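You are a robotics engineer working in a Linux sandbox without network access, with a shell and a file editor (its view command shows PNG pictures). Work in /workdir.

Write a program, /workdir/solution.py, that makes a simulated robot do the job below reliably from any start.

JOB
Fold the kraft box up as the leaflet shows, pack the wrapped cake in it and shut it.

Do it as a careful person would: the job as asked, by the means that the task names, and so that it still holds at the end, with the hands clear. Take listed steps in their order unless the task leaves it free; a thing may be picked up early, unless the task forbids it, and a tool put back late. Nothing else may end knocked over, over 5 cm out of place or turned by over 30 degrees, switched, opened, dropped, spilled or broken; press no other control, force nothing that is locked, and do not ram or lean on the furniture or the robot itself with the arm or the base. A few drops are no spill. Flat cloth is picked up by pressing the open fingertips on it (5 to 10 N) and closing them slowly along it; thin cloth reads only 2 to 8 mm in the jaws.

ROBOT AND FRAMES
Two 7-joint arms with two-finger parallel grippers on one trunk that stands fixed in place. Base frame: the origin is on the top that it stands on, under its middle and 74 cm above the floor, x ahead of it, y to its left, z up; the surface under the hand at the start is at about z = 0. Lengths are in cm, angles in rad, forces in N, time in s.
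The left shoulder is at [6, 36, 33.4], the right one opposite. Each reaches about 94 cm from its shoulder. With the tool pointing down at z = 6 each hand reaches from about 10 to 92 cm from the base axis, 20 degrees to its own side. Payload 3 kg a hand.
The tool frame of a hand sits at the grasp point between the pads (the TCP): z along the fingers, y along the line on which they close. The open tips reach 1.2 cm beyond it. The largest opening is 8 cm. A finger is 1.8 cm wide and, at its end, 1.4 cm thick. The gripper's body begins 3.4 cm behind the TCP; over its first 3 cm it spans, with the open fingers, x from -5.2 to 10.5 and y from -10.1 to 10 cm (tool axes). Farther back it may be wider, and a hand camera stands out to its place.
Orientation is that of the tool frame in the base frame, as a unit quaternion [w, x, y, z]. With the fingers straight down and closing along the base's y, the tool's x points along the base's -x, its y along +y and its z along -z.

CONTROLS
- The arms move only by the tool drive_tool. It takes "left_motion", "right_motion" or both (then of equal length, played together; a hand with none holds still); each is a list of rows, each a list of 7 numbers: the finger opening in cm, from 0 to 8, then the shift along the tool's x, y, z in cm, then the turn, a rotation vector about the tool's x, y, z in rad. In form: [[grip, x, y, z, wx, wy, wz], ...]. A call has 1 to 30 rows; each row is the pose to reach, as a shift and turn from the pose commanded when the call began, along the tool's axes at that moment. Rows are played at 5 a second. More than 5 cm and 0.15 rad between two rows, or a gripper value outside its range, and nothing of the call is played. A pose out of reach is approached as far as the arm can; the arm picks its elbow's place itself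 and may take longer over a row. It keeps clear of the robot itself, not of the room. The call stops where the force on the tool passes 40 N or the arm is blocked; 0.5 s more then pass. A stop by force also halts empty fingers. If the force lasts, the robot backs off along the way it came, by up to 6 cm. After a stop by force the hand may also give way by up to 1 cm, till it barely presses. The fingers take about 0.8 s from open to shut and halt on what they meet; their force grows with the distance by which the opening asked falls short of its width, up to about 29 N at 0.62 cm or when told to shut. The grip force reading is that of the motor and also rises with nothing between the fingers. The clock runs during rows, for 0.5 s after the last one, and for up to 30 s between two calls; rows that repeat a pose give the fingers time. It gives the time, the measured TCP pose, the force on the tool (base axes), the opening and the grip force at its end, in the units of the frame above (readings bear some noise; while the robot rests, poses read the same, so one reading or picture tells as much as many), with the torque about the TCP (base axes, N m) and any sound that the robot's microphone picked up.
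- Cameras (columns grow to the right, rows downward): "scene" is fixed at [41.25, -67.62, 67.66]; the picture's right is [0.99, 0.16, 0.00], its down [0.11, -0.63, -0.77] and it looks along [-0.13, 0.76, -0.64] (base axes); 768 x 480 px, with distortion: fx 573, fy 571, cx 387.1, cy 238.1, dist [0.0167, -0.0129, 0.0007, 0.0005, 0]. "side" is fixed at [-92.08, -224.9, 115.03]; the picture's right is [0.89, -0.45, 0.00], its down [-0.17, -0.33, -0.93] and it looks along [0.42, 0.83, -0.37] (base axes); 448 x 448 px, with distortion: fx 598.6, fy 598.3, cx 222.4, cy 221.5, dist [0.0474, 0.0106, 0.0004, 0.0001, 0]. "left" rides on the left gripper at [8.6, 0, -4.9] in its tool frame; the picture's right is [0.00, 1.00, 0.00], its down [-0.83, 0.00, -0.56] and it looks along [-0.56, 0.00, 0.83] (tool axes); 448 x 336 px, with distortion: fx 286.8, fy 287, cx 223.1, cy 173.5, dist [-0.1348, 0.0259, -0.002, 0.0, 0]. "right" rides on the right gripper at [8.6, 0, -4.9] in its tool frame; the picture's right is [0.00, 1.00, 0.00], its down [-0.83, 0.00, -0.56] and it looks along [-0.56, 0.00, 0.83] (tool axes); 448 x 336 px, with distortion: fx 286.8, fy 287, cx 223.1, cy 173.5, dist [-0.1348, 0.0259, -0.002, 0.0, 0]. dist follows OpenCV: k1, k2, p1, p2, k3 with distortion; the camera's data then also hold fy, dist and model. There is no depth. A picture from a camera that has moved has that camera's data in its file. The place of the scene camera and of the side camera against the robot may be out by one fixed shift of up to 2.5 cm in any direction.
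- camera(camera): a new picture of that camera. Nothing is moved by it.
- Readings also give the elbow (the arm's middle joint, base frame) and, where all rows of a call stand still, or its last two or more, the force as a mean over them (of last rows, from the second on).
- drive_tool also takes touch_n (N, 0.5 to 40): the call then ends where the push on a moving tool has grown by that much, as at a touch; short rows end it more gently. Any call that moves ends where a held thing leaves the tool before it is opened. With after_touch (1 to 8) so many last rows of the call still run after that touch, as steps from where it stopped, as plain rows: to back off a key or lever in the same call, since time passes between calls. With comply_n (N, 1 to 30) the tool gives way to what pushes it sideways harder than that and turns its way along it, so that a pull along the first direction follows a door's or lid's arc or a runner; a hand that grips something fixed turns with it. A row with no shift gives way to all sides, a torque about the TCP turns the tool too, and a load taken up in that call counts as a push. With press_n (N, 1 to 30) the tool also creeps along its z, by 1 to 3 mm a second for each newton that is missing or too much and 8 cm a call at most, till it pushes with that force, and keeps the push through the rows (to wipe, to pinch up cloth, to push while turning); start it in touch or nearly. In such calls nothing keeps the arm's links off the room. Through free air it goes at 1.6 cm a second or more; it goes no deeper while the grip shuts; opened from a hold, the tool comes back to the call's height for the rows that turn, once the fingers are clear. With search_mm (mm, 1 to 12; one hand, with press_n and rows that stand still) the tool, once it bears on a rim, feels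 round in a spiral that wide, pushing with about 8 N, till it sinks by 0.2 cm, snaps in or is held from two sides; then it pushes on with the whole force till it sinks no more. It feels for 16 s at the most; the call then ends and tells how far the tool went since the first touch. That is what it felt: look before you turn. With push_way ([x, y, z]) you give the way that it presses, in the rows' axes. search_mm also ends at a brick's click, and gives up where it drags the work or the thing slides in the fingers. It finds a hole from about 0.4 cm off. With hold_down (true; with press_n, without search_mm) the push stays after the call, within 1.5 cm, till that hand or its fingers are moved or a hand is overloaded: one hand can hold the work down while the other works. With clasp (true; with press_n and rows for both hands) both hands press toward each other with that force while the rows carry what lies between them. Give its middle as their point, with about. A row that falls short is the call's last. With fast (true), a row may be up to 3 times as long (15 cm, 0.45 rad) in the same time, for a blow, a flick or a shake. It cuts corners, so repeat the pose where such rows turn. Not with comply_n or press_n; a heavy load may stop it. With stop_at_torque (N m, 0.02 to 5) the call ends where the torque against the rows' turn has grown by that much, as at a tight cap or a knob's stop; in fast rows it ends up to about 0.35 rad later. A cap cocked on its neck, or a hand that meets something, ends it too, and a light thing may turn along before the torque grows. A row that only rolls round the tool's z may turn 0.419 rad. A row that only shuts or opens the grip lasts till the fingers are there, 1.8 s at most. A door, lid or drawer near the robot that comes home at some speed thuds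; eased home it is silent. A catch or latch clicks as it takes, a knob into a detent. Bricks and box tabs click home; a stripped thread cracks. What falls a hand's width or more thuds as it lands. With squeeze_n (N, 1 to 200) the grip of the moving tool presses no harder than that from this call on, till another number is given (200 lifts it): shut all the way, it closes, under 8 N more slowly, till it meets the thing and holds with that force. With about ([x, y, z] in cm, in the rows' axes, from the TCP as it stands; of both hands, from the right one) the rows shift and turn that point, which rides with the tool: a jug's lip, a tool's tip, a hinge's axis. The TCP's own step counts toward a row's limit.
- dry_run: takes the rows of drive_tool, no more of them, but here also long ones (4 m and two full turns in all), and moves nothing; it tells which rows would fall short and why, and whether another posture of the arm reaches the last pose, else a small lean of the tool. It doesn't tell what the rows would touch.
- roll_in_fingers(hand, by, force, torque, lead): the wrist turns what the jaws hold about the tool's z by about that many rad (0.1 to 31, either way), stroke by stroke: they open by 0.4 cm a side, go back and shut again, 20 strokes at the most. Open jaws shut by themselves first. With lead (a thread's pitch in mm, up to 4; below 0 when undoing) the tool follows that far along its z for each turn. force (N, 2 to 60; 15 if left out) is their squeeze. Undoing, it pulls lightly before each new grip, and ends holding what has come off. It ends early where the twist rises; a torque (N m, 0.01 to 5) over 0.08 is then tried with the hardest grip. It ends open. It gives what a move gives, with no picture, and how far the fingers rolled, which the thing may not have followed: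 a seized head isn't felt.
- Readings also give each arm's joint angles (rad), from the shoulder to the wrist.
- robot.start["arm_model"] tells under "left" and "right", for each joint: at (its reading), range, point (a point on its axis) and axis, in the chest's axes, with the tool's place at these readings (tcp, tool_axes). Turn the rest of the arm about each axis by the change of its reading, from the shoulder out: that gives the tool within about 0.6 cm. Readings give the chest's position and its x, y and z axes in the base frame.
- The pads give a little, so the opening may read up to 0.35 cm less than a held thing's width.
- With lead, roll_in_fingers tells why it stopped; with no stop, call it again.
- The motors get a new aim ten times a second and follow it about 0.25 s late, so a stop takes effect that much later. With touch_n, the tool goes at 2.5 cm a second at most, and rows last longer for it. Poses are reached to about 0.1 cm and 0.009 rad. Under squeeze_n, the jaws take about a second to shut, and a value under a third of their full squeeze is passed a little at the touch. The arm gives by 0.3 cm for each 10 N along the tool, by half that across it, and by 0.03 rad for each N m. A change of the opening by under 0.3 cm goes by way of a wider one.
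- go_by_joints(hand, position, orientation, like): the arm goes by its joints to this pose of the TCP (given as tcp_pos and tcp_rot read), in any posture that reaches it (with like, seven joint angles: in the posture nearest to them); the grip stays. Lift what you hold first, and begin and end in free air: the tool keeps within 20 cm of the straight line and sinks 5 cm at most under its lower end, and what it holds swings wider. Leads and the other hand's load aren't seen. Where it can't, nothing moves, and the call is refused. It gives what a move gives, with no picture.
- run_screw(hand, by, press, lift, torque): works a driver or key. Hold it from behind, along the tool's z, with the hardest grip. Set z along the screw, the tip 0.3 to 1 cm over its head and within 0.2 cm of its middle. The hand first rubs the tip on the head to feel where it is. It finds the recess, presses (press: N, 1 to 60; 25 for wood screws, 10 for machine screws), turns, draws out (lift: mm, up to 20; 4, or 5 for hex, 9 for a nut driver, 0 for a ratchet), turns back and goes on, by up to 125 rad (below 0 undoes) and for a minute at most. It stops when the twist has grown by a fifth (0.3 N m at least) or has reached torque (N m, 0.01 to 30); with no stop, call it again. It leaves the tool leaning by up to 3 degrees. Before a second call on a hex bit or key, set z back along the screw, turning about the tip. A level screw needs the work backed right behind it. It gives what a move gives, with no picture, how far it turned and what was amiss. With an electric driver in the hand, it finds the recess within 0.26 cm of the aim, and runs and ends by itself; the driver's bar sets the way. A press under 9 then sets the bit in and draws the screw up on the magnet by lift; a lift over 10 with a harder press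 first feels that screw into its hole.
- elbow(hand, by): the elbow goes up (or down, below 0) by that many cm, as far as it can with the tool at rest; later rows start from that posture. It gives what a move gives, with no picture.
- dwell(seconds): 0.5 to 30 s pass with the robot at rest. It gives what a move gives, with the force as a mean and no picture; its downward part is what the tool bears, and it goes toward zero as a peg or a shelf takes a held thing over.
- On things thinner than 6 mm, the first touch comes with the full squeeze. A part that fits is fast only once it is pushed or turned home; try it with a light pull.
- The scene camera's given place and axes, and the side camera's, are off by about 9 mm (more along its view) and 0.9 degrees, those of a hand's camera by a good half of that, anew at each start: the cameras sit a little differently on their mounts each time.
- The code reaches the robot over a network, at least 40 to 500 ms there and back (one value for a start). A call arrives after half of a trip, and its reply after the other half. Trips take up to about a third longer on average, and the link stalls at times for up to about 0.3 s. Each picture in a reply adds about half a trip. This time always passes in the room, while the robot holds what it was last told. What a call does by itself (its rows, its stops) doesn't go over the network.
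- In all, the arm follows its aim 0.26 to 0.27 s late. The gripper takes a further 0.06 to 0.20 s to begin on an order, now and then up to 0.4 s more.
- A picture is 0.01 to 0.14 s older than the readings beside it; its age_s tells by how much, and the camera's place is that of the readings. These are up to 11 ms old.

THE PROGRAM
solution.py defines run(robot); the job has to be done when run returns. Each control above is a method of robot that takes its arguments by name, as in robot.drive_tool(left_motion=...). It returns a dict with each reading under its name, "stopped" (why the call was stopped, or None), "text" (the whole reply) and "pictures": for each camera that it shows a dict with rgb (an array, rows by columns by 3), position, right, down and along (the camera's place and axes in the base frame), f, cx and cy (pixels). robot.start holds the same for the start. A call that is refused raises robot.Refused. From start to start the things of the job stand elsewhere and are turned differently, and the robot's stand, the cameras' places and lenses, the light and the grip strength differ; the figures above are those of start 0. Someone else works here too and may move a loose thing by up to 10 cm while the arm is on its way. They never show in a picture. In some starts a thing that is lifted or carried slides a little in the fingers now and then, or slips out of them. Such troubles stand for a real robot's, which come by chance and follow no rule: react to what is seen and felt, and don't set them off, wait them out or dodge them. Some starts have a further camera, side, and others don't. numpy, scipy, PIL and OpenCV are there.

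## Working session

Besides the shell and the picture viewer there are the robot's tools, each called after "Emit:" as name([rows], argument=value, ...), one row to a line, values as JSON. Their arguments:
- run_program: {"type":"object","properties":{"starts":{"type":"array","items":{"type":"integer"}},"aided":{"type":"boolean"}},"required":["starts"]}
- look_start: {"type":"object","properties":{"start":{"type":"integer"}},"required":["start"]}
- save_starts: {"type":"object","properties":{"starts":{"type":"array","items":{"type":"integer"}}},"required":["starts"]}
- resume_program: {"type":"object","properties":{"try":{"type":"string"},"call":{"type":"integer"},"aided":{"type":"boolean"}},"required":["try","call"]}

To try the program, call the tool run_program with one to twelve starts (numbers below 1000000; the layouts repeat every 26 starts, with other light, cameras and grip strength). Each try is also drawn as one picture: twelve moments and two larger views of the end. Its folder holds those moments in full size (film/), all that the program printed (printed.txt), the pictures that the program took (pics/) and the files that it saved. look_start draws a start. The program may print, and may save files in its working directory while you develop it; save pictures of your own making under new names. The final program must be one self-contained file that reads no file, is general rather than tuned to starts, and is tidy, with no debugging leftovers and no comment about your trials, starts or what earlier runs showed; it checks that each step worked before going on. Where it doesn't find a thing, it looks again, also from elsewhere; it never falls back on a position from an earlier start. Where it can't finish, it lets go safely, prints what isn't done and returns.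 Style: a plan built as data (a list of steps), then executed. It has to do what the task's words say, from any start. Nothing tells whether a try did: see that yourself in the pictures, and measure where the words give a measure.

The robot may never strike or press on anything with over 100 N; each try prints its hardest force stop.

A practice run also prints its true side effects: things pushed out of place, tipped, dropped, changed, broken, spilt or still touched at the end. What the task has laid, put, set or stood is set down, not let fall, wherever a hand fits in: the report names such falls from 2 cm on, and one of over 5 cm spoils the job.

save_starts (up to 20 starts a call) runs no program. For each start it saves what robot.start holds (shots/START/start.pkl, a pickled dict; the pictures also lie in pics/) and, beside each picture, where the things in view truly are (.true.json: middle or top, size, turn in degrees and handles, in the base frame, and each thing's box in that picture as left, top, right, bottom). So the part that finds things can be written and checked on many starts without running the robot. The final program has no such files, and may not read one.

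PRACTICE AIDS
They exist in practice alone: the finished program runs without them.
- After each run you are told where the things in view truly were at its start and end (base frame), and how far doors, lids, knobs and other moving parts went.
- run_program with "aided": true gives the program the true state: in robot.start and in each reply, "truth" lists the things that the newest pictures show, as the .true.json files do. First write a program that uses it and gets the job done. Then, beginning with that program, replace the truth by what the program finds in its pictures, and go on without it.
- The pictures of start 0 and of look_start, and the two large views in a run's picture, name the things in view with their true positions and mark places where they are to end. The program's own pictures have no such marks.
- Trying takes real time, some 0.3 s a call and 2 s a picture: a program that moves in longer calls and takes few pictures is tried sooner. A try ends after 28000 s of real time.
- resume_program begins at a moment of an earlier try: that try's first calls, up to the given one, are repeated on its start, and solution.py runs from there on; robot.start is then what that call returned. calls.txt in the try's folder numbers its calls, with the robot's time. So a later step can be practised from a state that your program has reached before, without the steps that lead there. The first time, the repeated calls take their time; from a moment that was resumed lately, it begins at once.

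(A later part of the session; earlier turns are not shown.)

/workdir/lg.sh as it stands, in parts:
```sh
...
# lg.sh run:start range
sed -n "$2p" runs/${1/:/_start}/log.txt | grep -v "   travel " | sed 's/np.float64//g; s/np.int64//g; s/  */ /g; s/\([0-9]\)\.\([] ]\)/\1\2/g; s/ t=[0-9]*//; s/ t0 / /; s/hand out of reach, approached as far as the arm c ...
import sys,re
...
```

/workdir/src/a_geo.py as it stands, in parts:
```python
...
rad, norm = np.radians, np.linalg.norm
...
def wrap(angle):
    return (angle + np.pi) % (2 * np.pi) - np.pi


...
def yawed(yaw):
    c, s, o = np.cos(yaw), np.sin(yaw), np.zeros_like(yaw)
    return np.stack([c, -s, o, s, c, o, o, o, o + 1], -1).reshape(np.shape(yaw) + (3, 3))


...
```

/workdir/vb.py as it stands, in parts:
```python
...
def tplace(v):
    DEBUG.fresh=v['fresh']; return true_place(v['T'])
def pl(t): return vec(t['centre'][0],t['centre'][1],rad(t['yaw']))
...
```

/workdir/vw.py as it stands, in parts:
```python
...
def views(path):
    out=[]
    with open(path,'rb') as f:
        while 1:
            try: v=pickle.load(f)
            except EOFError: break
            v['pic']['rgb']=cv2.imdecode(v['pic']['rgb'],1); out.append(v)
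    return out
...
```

View /tmp/a.png

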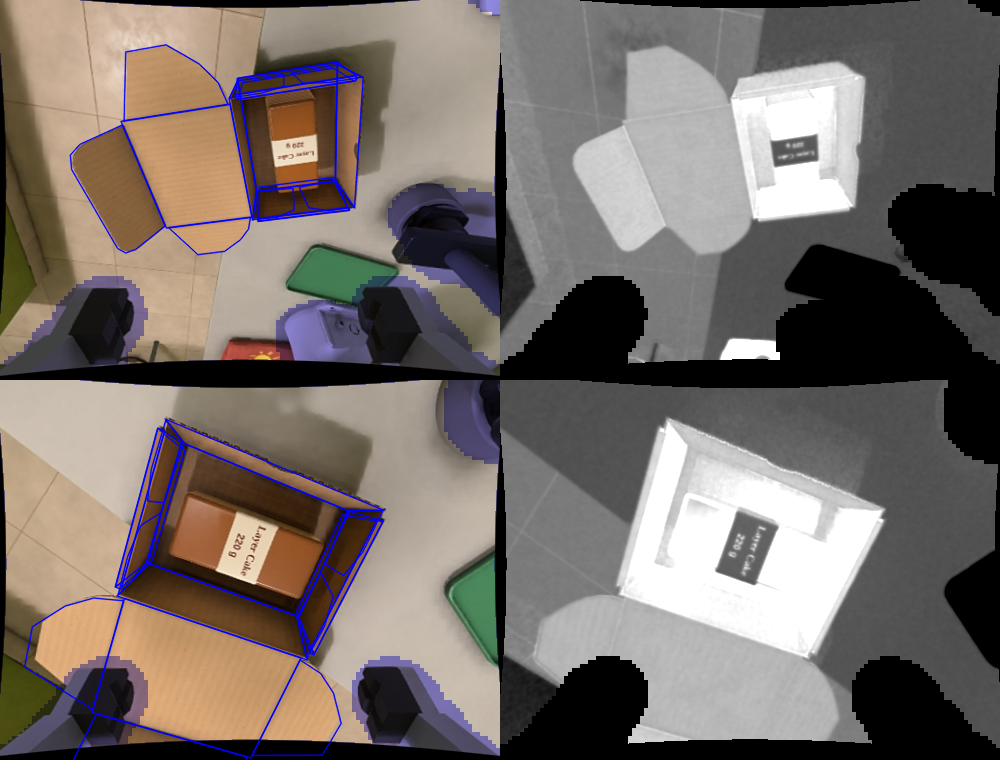

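```bash
cd /workdir && cat > q62.py <<'E'
from vb import *
for d in sorted(glob.glob('runs/07[023]*/views.pkl')):
    out=[]; last=None
    for v in views(d):
        if 'cake' in v['state'] and 'wrapped cake' in v['fresh'] and 'kraft box' in v['fresh']:
            b=tplace(v); c=pl(v['fresh']['wrapped cake']); x=np.r_[(yawed(b[2]).T@(c-b))[:2],np.degrees(wrap(2*(c[2]-b[2]-np.pi/2))/2)]
            if last is None or norm((x-last)*[1,1,.1])>0.3: out.append('%d[%.1f %.1f %.0f]'%(v['n'],*x)); last=x
    if out: print(d[5:-10],*out)
E
python3 q62.py; cat src/e_rig.py
```

```text
070_start100 477[-0.2 0.1 0] 490[-0.3 0.4 1] 503[-0.2 0.1 0] 551[-0.3 -0.3 1]
070_start101 488[0.1 0.2 0] 508[0.1 -0.2 0] 560[-0.0 -0.4 0] 611[0.0 0.0 0]
070_start103 500[-0.2 -0.1 -1] 628[-0.3 0.5 0]
070_start80 552[-0.0 0.1 0] 569[-0.1 0.6 1] 582[-0.3 0.1 0] 632[-0.4 -0.3 0]
070_start85 576[-0.2 0.2 0] 603[0.6 0.0 -7] 616[0.7 -0.3 -7]
070_start89 486[0.1 0.1 0] 512[0.3 -0.2 0]
070_start90 464[-0.1 -0.0 0] 478[-0.3 -0.4 0] 539[-0.1 -1.0 1] 577[-0.1 -0.3 2]
070_start92 590[-0.1 0.3 0] 608[-0.1 0.6 -1] 621[0.0 0.0 1] 675[0.2 -0.4 0]
070_start95 569[0.1 0.2 0] 595[0.1 -0.4 -1] 653[0.0 -0.6 0]
072_start104 479[-0.2 0.5 0] 510[-0.1 0.2 1] 556[-0.3 -0.2 0]
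072_start108 505[-0.1 0.1 0] 590[0.1 -0.2 0]
072_start115 512[0.0 0.1 0] 547[0.1 -0.2 1] 613[0.4 -0.1 2]
072_start120 579[-0.2 1.1 0] 595[-0.9 0.1 0] 613[-0.7 -0.5 -1] 633[-0.7 0.2 -3] 646[-0.5 -0.1 -2] 696[-0.5 -0.6 -2]
072_start126 465[-0.2 0.0 -1] 494[-0.1 -0.2 0] 589[-0.1 -0.5 2]
072_start78 511[0.2 0.0 0] 544[0.1 -0.3 -1]
072_start80 507[0.1 0.3 -0] 587[0.1 -0.2 -1]
072_start85 517[0.0 0.0 -1] 556[-0.3 0.1 0] 600[-0.1 -0.4 1]
072_start94 478[-0.2 0.1 -1] 497[0.4 0.3 -5] 514[0.4 -0.0 -5]
073_start130 480[0.0 0.0 0] 501[0.2 0.3 0] 514[-0.0 -0.4 0] 567[-0.3 -0.9 -1]
073_start132 588[0.0 0.1 0] 605[-0.1 0.4 1] 662[0.0 0.0 1]
073_start134 509[-0.1 0.3 1] 540[-0.3 -0.3 1] 579[-1.3 -0.4 8] 593[-1.2 -0.9 9]
073_start137 598[-0.1 0.0 0] 628[-0.2 -0.4 -1] 680[-0.2 -0.8 -1]
073_start141 462[-0.1 0.1 1] 516[0.2 0.2 0] 549[-0.0 -0.1 0]
073_start142 481[-0.1 0.2 0] 504[-0.3 -0.4 -1] 557[-0.5 -0.6 -2]
073_start146 471[0.1 -0.0 0] 503[0.1 -0.3 1] 554[0.2 -0.7 1] 608[0.3 -0.1 1]
073_start147 529[-0.0 0.1 0] 545[-0.1 0.4 0] 556[-0.3 -0.1 -1] 607[-0.5 -0.4 -1]
073_start150 469[-0.1 -0.1 -1] 482[-0.5 0.2 1] 495[-0.5 -0.1 0] 544[-0.3 -0.6 1]
073_start152 456[0.4 0.3 0] 469[0.2 0.1 -1] 482[0.2 -0.4 -1] 531[0.3 -0.7 0]
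073_start155 465[-0.2 0.1 -1] 541[-0.3 -0.2 0]


# ---------------------------------------------------------------- driving the robot

class Rig:
    """The robot's controls, with absolute waypoints in the base frame."""

    def __init__(self, robot):
        self.robot, self.last, self.clicks = robot, robot.start, 0
        self.aim = {hand: self.measured(hand) for hand in SIDE}

    def call(self, control, **arguments):
        try:
            reply = getattr(self.robot, control)(**arguments)
        except self.robot.Refused as refusal:
            DEBUG.log('   refused', control, str(refusal)[:200])
            raise Refused(str(refusal)) from None
        if 'left_tcp_pos' in reply:
            self.last = reply
        self.clicks += str(reply.get('heard', '')).count('click')
        DEBUG.reply(reply)
        return reply

    def reading(self, hand, name):
        return np.array(self.last[f'{hand}_{name}'], float)

    def measured(self, hand):
        R = Rotation.from_quat(np.roll(self.reading(hand, 'tcp_rot'), -1)).as_matrix()
        return self.reading(hand, 'tcp_pos'), R, float(np.clip(self.reading(hand, 'gripper_width'), 0, 8))

    def spheres(self, hand):
        return forward(hand, self.reading(hand, 'joint angles')[None])[2][0]

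    def resync(self, hand):
        """Count further moves from where the hand really is."""
        self.aim[hand] = *self.measured(hand)[:2], self.aim[hand][2]

    def play(self, paths, step=4.0, **options):
        """Move hands through waypoints; tells whether they came to the end."""
        rows, at = {hand: [] for hand in paths}, {hand: self.aim[hand] for hand in paths}
        for ways in zip(*paths.values()):
            count = max(strides(at[hand], way, step) for hand, way in zip(paths, ways))
            for hand, way in zip(paths, ways):
                rows[hand] += between(at[hand], way, count)
                at[hand] = way
        done = 0
        while done < len(rows[hand]):
            motions, part = {}, {hand: rows[hand][done:done + 30] for hand in paths}
            for hand in paths:
                p0, R0, _ = self.aim[hand]
                motions[hand + '_motion'] = [np.r_[np.clip(g, 0, 8), R0.T @ (p - p0), rotvec(R0.T @ R)].tolist()
                                             for p, R, g in part[hand]]
            reply = self.call('drive_tool', **motions, **options)
            self.aim.update({hand: part[hand][-1] for hand in paths})
            DEBUG.motion(self, motions, options)
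            miss = max(norm(self.measured(hand)[0] - self.aim[hand][0]) for hand in paths)
            if not reply['stopped'] and ('out of reach' not in reply['text'] or miss < 0.3):
                done += 30
                continue
            for hand in paths:
                self.resync(hand)
            slipped = re.search(r'row (\d+).*left the tool', reply['stopped'] or '')
            if not slipped:
                return False
            rest = {hand: rows[hand][done + int(slipped[1]) - 1:] for hand in paths}
            return self.play(rest, step, **options)
        return True

    def go(self, paths, **options):
        if not self.play(paths, **options):
            raise Failed('a hand was stopped on its way')

    def settle(self, hand, way):
        """Reach a waypoint in free air as exactly as the readings allow."""
        for _ in range(3):
            self.resync(hand)
            self.go({hand: [way, way]})
            miss = abs(self.measured(hand)[0] - way[0])
            if miss.max() < 0.05 and miss[2] < 0.025:
                break
        self.resync(hand)

    def jump(self, hand, q):
        """Go to a posture by the joints."""
        p, R, _ = forward(hand, q[None])
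        reply = self.call('go_by_joints', hand=hand, position=p[0].tolist(), like=q.tolist(),
                          orientation=np.roll(Rotation.from_matrix(R[0]).as_quat(), 1).tolist())
        self.resync(hand)
        if reply['stopped']:
            raise Failed('an arm was stopped on its way')

    def mend_posture(self, hand):
        """Bring the elbow back to where the plans take it to be, in steps that leave the tool in its place."""
        p, R, _ = self.aim[hand]
        (goal, spare, spheres), q = posture(hand, p, R), self.reading(hand, 'joint angles')
        bow = norm(forward(hand, np.array([q + goal]) / 2)[0] - p)
        if spare > 0 and bow < 5 and norm(spheres - self.spheres(hand), axis=1).max() > 2:
            DEBUG.log('   mend %.1f bow %.1f' % (norm(spheres - self.spheres(hand), axis=1).max(), bow), (goal - q).round(2))
            with suppress(Refused):
                for stop in follow(hand, np.linspace(q, goal, 2 + int(np.sqrt(bow / 0.35)))[1:], p, R):
                    self.jump(hand, stop)
```

```bash
cd /workdir && sed -n 392,488p runs/073_start140/log.txt | sed 's/np.float64//g; s/np.int64//g; s/  */ /g' | cut -c1-190 | sed 's/|.*box/| box/'
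```

```text
493 go r [-4.2 21. 12.6] F [ 0. 0. -1.] g=0.17 | box [-0.1 -0.2 0.1] t1 t=1016 q3 -0.10 -0.17 gap 6.5 real 6.4 de
 travel left 0 [[9.7, 19.8, 5.7, 12.4, 5.4, 12.0], [9.8, 25.4, 16.3, 23.8, 7.0, 12.0]] 
 fits find *5.15/0.94 2.69/0.70 2.51/0.70 2.36/0.70 2.90/0.69 3.54/0.70 4.14/0.73 sd 0.14 err [-0.35 0.11 0.3 ] 
CK 496 lower_cake {'front': 86, 'tuck': 55, ('front ear', 1): 90, ('front ear', -1): 90, 'back': 85, 'lid': -85, ('back ear', 1): 90, ('back ear', -1): 90, ('outer', 1): 90, ('top', 1): 90, 
== left (-1,) spare 1.9 [(('right', ('tuck', -1, 25, -1)), array([ 17., -8., 576.]))]
 travel left 0 [[9.7, 25.1, 16.2, 23.7, 7.1, 12.0], [8.2, 20.2, 35.6, 40.0, 21.1, 12.0]] 
 tray 0.82/0.93 [ 0. 20.3 65.2]
 cake 0.92 [ 0.06 -0.04 0.01]
 travel left 0 [[8.3, 19.2, 35.6, 40.0, 21.2, 12.0], [19.8, 8.9, 48.2, 34.7, 43.3, 12.0]] 
500 slid r [-4.2 20.7 12.6] F [-1. -0. 0.] g=0.17 | box [0.1 0. 0.3] t0 t=1037 q3 -0.00 -0.20 gap 46.2 real 46.0
 travel right 0 [[19.2, 20.9, 3.6, 14.7, 46.6, 12.0], [21.5, 19.4, 22.7, 31.5, 24.0, 12.0]] 
 fits find *3.82/0.94 sd 0.34 err [-0.01 0.05 -0.05] 
 room here 1.9
 travel right 0 [[21.6, 19.2, 21.8, 31.5, 24.0, 12.0], [19.8, 8.9, 26.3, 34.7, 40.8, 12.0]] 
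 travel right 0 [[19.9, 8.9, 26.3, 34.6, 40.9, 12.0], [2.5, 20.0, 17.8, 22.7, 13.3, 12.0]] 
 tray 0.73/0.69 [ 0.4 21.1 63.2]
 cake 0.92 [ 0.19 0.07 -0.24]
shift cake left (-3.5, -1, -36, -20) [-20. 15. -34.23986491]
pick -0.4 left (-3.5, -1, -36, -20) [16.09796165]
 travel right 0 [[2.5, 19.9, 17.7, 22.6, 13.2, 12.0], [19.8, 8.9, 26.3, 34.7, 40.8, 12.0]] 
 travel left 0 [[19.9, 8.9, 49.5, 34.7, 40.9, 12.0], [3.9, 4.6, 5.3, 7.8, 30.5, 12.0]] 
 cake 0.82 [ 0.6 -0.55 -0.24]
516 cake l [ -5.2 -29.1 4.5] F [-1. -0. -0.] g=6.39 | box [-0. 0. -0.] t0 t=1070 q3 -0.14 -0.00 gap 33.5 real 32.5 dev
519 square l [ -4.1 -28.6 4.6] F [-0. 1. 1.] g=5.68 | box [-0. 0. -0.] t0 t=1077 q3 -0.10 -0.00 gap 32.7 real 31.8 dev
FAILED there is no clear way for an arm
 travel left 1 [[2.1, -0.5, 5.3, 0.7, 30.0, 6.4], [2.1, -0.6, 5.4, 0.6, 30.4, 6.3]] 
 ?? arms 31.4 25/32 | l body 1.4 #10 at [ 1. 9. 10.] q [ 2.13 0.06 -0.63 2.98 0.69 0.74 -3.08] | r body 19.8 #30 at [-12. -28. 60.] q [-0.43 -0.89 -0. 2.75 0. 1.28 -0.43]
 travel left 0 [[2.8, 5.1, 4.1, 8.4, 29.4, 12.0], [19.0, 22.5, 13.5, 21.2, 22.9, 12.0]] 
 fits find *5.31/0.94 sd 0.18 err [-0.17 0.22 -0.04] 
CK 529 lower_cake {'front': 84, 'tuck': 56, ('front ear', 1): 90, ('front ear', -1): 90, 'back': 86, 'lid': -87, ('back ear', 1): 90, ('back ear', -1): 90, ('outer', 1): 90, ('top', 1): 90, 
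 travel left 0 [[18.8, 22.5, 13.5, 21.1, 22.7, 12.0], [2.5, 20.1, 17.2, 22.7, 22.1, 12.0]] 
 tray 0.78/0.69 [-0.2 20.7 67. ]
 cake 0.88 [ 0.03 -0.17 -0.34]
== left (-1,) spare 1.7 []
 travel left 1 [[2.4, 20.3, 17.2, 22.7, 22.0, 12.0], [2.1, 19.1, 15.6, 21.1, 21.4, 12.0]] 
 tray 0.77/0.68 [-0.2 20.6 65.8]
 cake 0.85 [ 0.05 -0.23 -0.32]
 room here 1.7
 travel left 0 [[2.1, 19.1, 15.5, 21.1, 21.3, 12.0], [19.8, 8.9, 49.5, 34.7, 40.8, 12.0]] 
 travel right 0 [[19.8, 8.9, 26.4, 34.7, 40.9, 12.0], [2.6, 20.2, 17.8, 22.7, 13.5, 12.0]] 
 tray 0.73/0.71 [-0.1 20.4 66.7]
 cake 0.91 [0.29 0.16 0.87]
shift cake left (-3.5, -1, -36, -12) [-20. 15. -31.13302153]
pick 0.9 left (-3.5, -1, -36, -12) [17.2769194]
 travel right 0 [[2.5, 20.1, 17.8, 22.8, 13.3, 12.0], [19.8, 8.9, 26.3, 34.7, 40.8, 12.0]] 
 travel left 0 [[19.8, 8.9, 49.5, 34.7, 40.8, 12.0], [2.1, 4.4, 4.9, 7.8, 27.8, 12.0]] 
 cake 0.83 [ 0.51 -0.45 -0.34]
546 cake l [ -4. -28.9 4.4] F [ 0. -0. -1.] g=6.22 | box [-0.2 0.2 -0. ] t0 t=1143 q3 -0.14 0.00 gap 32.4 real 31.8 de
549 square l [ -3.2 -29. 4.5] F [ 1. 2. -0.] g=5.90 | box [-0.2 0.2 -0. ] t0 t=1149 q3 -0.11 0.00 gap 31.8 real 31.6 d
FAILED there is no clear way for an arm
 travel left 1 [[1.3, -0.6, 5.5, 0.6, 28.1, 6.2], [3.8, 9.6, 6.7, 9.1, 29.4, 6.3]] tight
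 ?? arms 30.2 21/32 | l body 1.1 #24 at [ 0. 8. 29.] q [ 2.58 0.05 -1.05 2.94 0.54 0.8 -3.06] | r body 19.8 #30 at [-12. -28. 60.] q [-0.43 -0.89 0. 2.75 0. 1.28 -0.44]
 ?? arms 30.2 21/32 | l body 0.9 #24 at [ 0. 8. 29.] q [ 2.59 0.06 -1.05 2.94 0.56 0.8 -3.07] | r body 19.8 #30 at [-12. -28. 60.] q [-0.43 -0.89 0. 2.75 0. 1.28 -0.44]
 travel left 1 [[0.8, 6.4, 4.2, 9.6, 25.2, 12.0], [19.0, 22.4, 13.6, 21.2, 22.8, 12.0]] 
 fits find *5.28/0.93 sd 0.18 err [-0.17 0.26 0.09] 
CK 561 lower_cake {'front': 84, 'tuck': 56, ('front ear', 1): 90, ('front ear', -1): 90, 'back': 86, 'lid': -87, ('back ear', 1): 90, ('back ear', -1): 90, ('outer', 1): 90, ('top', 1): 90, 
 travel left 0 [[19.0, 22.5, 13.5, 21.1, 22.8, 12.0], [8.9, 20.1, 17.2, 22.7, 27.6, 12.0]] 
 tray 0.72/0.76 [-0.4 20.3 66.1]
 cake 0.90 [ 0.28 0.05 -0.05]
== left (-1,) spare 1.7 []
 travel left 0 [[8.9, 19.9, 17.2, 22.8, 27.6, 12.0], [9.0, 18.8, 15.5, 21.1, 27.9, 12.0]] 
 tray 0.74/0.77 [-0.1 20.3 65.2]
 cake 0.90 [ 0.35 -0. 0.08]
 room here 1.7
 travel left 0 [[9.0, 18.8, 15.4, 21.1, 27.9, 12.0], [19.8, 8.9, 49.5, 34.7, 40.8, 12.0]] 
 travel left 0 [[20.0, 8.7, 49.5, 34.6, 41.0, 12.0], [9.2, 16.8, 24.9, 27.0, 33.0, 12.0]] 
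 tray 0.83/0.88 [ 0.2 19.9 67.2]
 cake 0.89 [ 0.04 -0.01 0.44]
shift cake left (-2, -1, -36, 0) [-20. 15. -22.55848524]
pick 0.9 left (-2, -1, -36, 0) [17.52377783]
 travel left 0 [[9.3, 17.3, 24.9, 27.0, 32.9, 12.0], [6.0, 10.0, 6.7, 13.4, 28.4, 12.0]] tight
 cake 0.82 [ 0.57 -0.33 0.44]
573 cake l [ -3.3 -29.6 4.5] F [ 0. -0. -1.] g=5.61 | box [-0.2 0.3 0.1] t0 t=1209 q3 -0.21 0.00 gap 32.4 real 31.8 de
 !! stopped in row 4 (left hand): the held thing left the tool; the commanded pose is now the measured one
 ?? arms 29.9 21/32 | l body 1.7 #11 at [ 1. 7. 15.] q [ 1.74 -0.04 -0.26 2.96 0.43 0.81 -2.97] | r body 19.8 #30 at [-12. -28. 60.] q [-0.43 -0.89 0. 2.75 -0. 1.28 -0.44]
FAILED the cake is not between the fingers
 travel left 1 [[1.8, 1.3, 6.2, 5.3, 29.0, 12.0], [19.0, 22.4, 13.6, 21.2, 22.7, 12.0]] 
 fits find *5.27/0.93 sd 0.18 err [-0.15 0.23 0.05] 
CK 580 lower_cake {'front': 84, 'tuck': 57, ('front ear', 1): 90, ('front ear', -1): 90, 'back': 85, 'lid': -87, ('back ear', 1): 90, ('back ear', -1): 90, ('outer', 1): 90, ('top', 1): 90, 
 travel left 0 [[19.0, 22.4, 13.6, 21.2, 22.7, 12.0], [10.9, 16.1, 17.2, 22.7, 36.9, 12.0]] 
 tray 0.54/0.60 [-0.3 20.1 66.7]
 cake 0.70 [-0.15 -0.03 -0.02]
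== left (-1,) spare 1.7 []
 travel left 0 [[10.9, 16.1, 17.2, 22.7, 36.9, 12.0], [10.5, 18.2, 15.8, 21.1, 34.0, 12.0]] 
 tray 0.59/0.61 [ 0.1 20.4 63.3]
 cake 0.63 [-0.06 0.04 0.19]
 room here 1.7
 travel left 0 [[10.4, 18.1, 15.8, 21.0, 33.8, 12.0], [19.8, 8.9, 49.5, 34.7, 40.8, 12.0]] 
 travel left 0 [[19.6, 8.9, 49.6, 34.7, 40.6, 12.0], [9.9, 17.1, 24.1, 27.0, 32.5, 12.0]] 
 tray 0.73/0.82 [ 0.3 20.1 67.8]
 cake 0.92 [0.34 0.18 0.09]
shift cake left (-2, -1, -36, 0) [-20. 15. -24.90838095]
pick 1.4 left (-2, -1, -36, 0) [16.05177757]
 travel left 0 [[9.8, 16.4, 24.2, 26.9, 32.6, 12.0], [5.1, 6.1, 5.7, 10.1, 29.2, 12.0]] tight
 cake 0.33 [ 0.17 -0.35 0.24]
FAILED the cake is not where it was seen
 travel left 1 [[1.7, 4.0, 3.9, 7.6, 27.0, 12.0], [19.0, 22.5, 13.5, 21.1, 22.8, 12.0]] 
```

```bash
cd /workdir; ls; wc -l src/*; cat mk2.py; cat ed.py
```

```text
c12.txt
c9.txt
c_a.txt
c_b.txt
c_c.txt
c_d.txt
chain.py
chain_all.txt
ck_174.pkl
cs.py
cs.txt
diag.py
e1.py
e2.py
e3.py
e4.py
e5.py
e6.py
ed.py
f1.txt
f2.txt
feas.py
feas1.py
feas2.py
first.py
g1.py
g2.py
g3.py
g4.py
g5.py
g6.py
g7.py
g8.py
g9.py
geo.py
gfit.pkl
gfit6.pkl
gfit7.pkl
kin.py
last.sh
lay.pkl
lay.py
lg.sh
lib0.py
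lib1.py
log.txt
mk.py
mk2.py
motions.pkl
pics
pl.py
probe_q.pkl
q1.py
q10.py
q11.py
q12.py
q2.py
q20.py
q21.py
q22.py
q3.py
q30.py
q31.py
q32.py
q33.py
q34.py
q35.py
q36.py
q37.py
q38.py
q39.py
q4.py
q40.py
q41.py
q42.py
q43.py
q44.py
q45.py
q46.py
q47.py
q48.py
q49.py
q5.py
q50.py
q51.py
q52.py
q53.py
q54.py
q55.py
q56.py
q57.py
q58.py
q59.py
q6.py
q60.py
q61.py
q62.py
q7.py
q8.py
q9.py
runs
shots
show.sh
sm.py
solution.py
src
src_old10
src_old11
src_old12
src_old13
src_old14
src_old15
src_old16
src_old17
src_old8
src_old9
start0
summ.py
t1.py
t2.py
t3.py
t_a.py
t_b.py
t_c.py
t_d.py
t_e.py
t_p.py
t_s.py
t_x.py
t_x0.py
t_x1.py
t_x2.py
v1.py
v2.py
v3.py
v4.py
v5.py
v6.py
v7.py
v8.py
vb.py
vis.py
vw.py
   176 src/a_geo.py
   128 src/b_arm.py
   358 src/c_ops.py
   377 src/d_plan.py
   101 src/e_rig.py
   297 src/f_see.py
   669 src/g_run.py
    76 src/x_dev.py
  2182 total
import sys,glob,base64,pickle
# mk2.py main.py [run call [move index]]
s=''.join(open(f).read() for f in sorted(glob.glob('src/[a-x]_*.py')))+'\n'
a=sys.argv[2:]; ck=None
if a:
    C=pickle.load(open(glob.glob('runs/%s*/ck.pkl'%a[0].replace(':','_start'))[0],'rb')); n=int(a[1])
    if n not in C: print(sorted(C))
    print(pickle.loads(C[n])[5:]); ck=base64.b64encode(C[n]).decode(),n,int(a[2]) if a[2:] else None
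import os
s+='UNTIL=%r\n'%os.environ.get('UNTIL')+'CHEAT=%r\n'%bool(os.environ.get('CHEAT'))+'CK=%r\n'%(ck,)+open(sys.argv[1]).read()
open('solution.py','w').write(s); compile(s,'solution.py','exec')
def sub(f,a,b):
    s=open(f).read(); assert s.count(a)==1,(f,a,s.count(a)); open(f,'w').write(s.replace(a,b))
def between(f,a,b,new):
    s=open(f).read(); i=s.index(a); j=s.index(b,i+1) if b else len(s); open(f,'w').write(s[:i]+new+s[j:])
```

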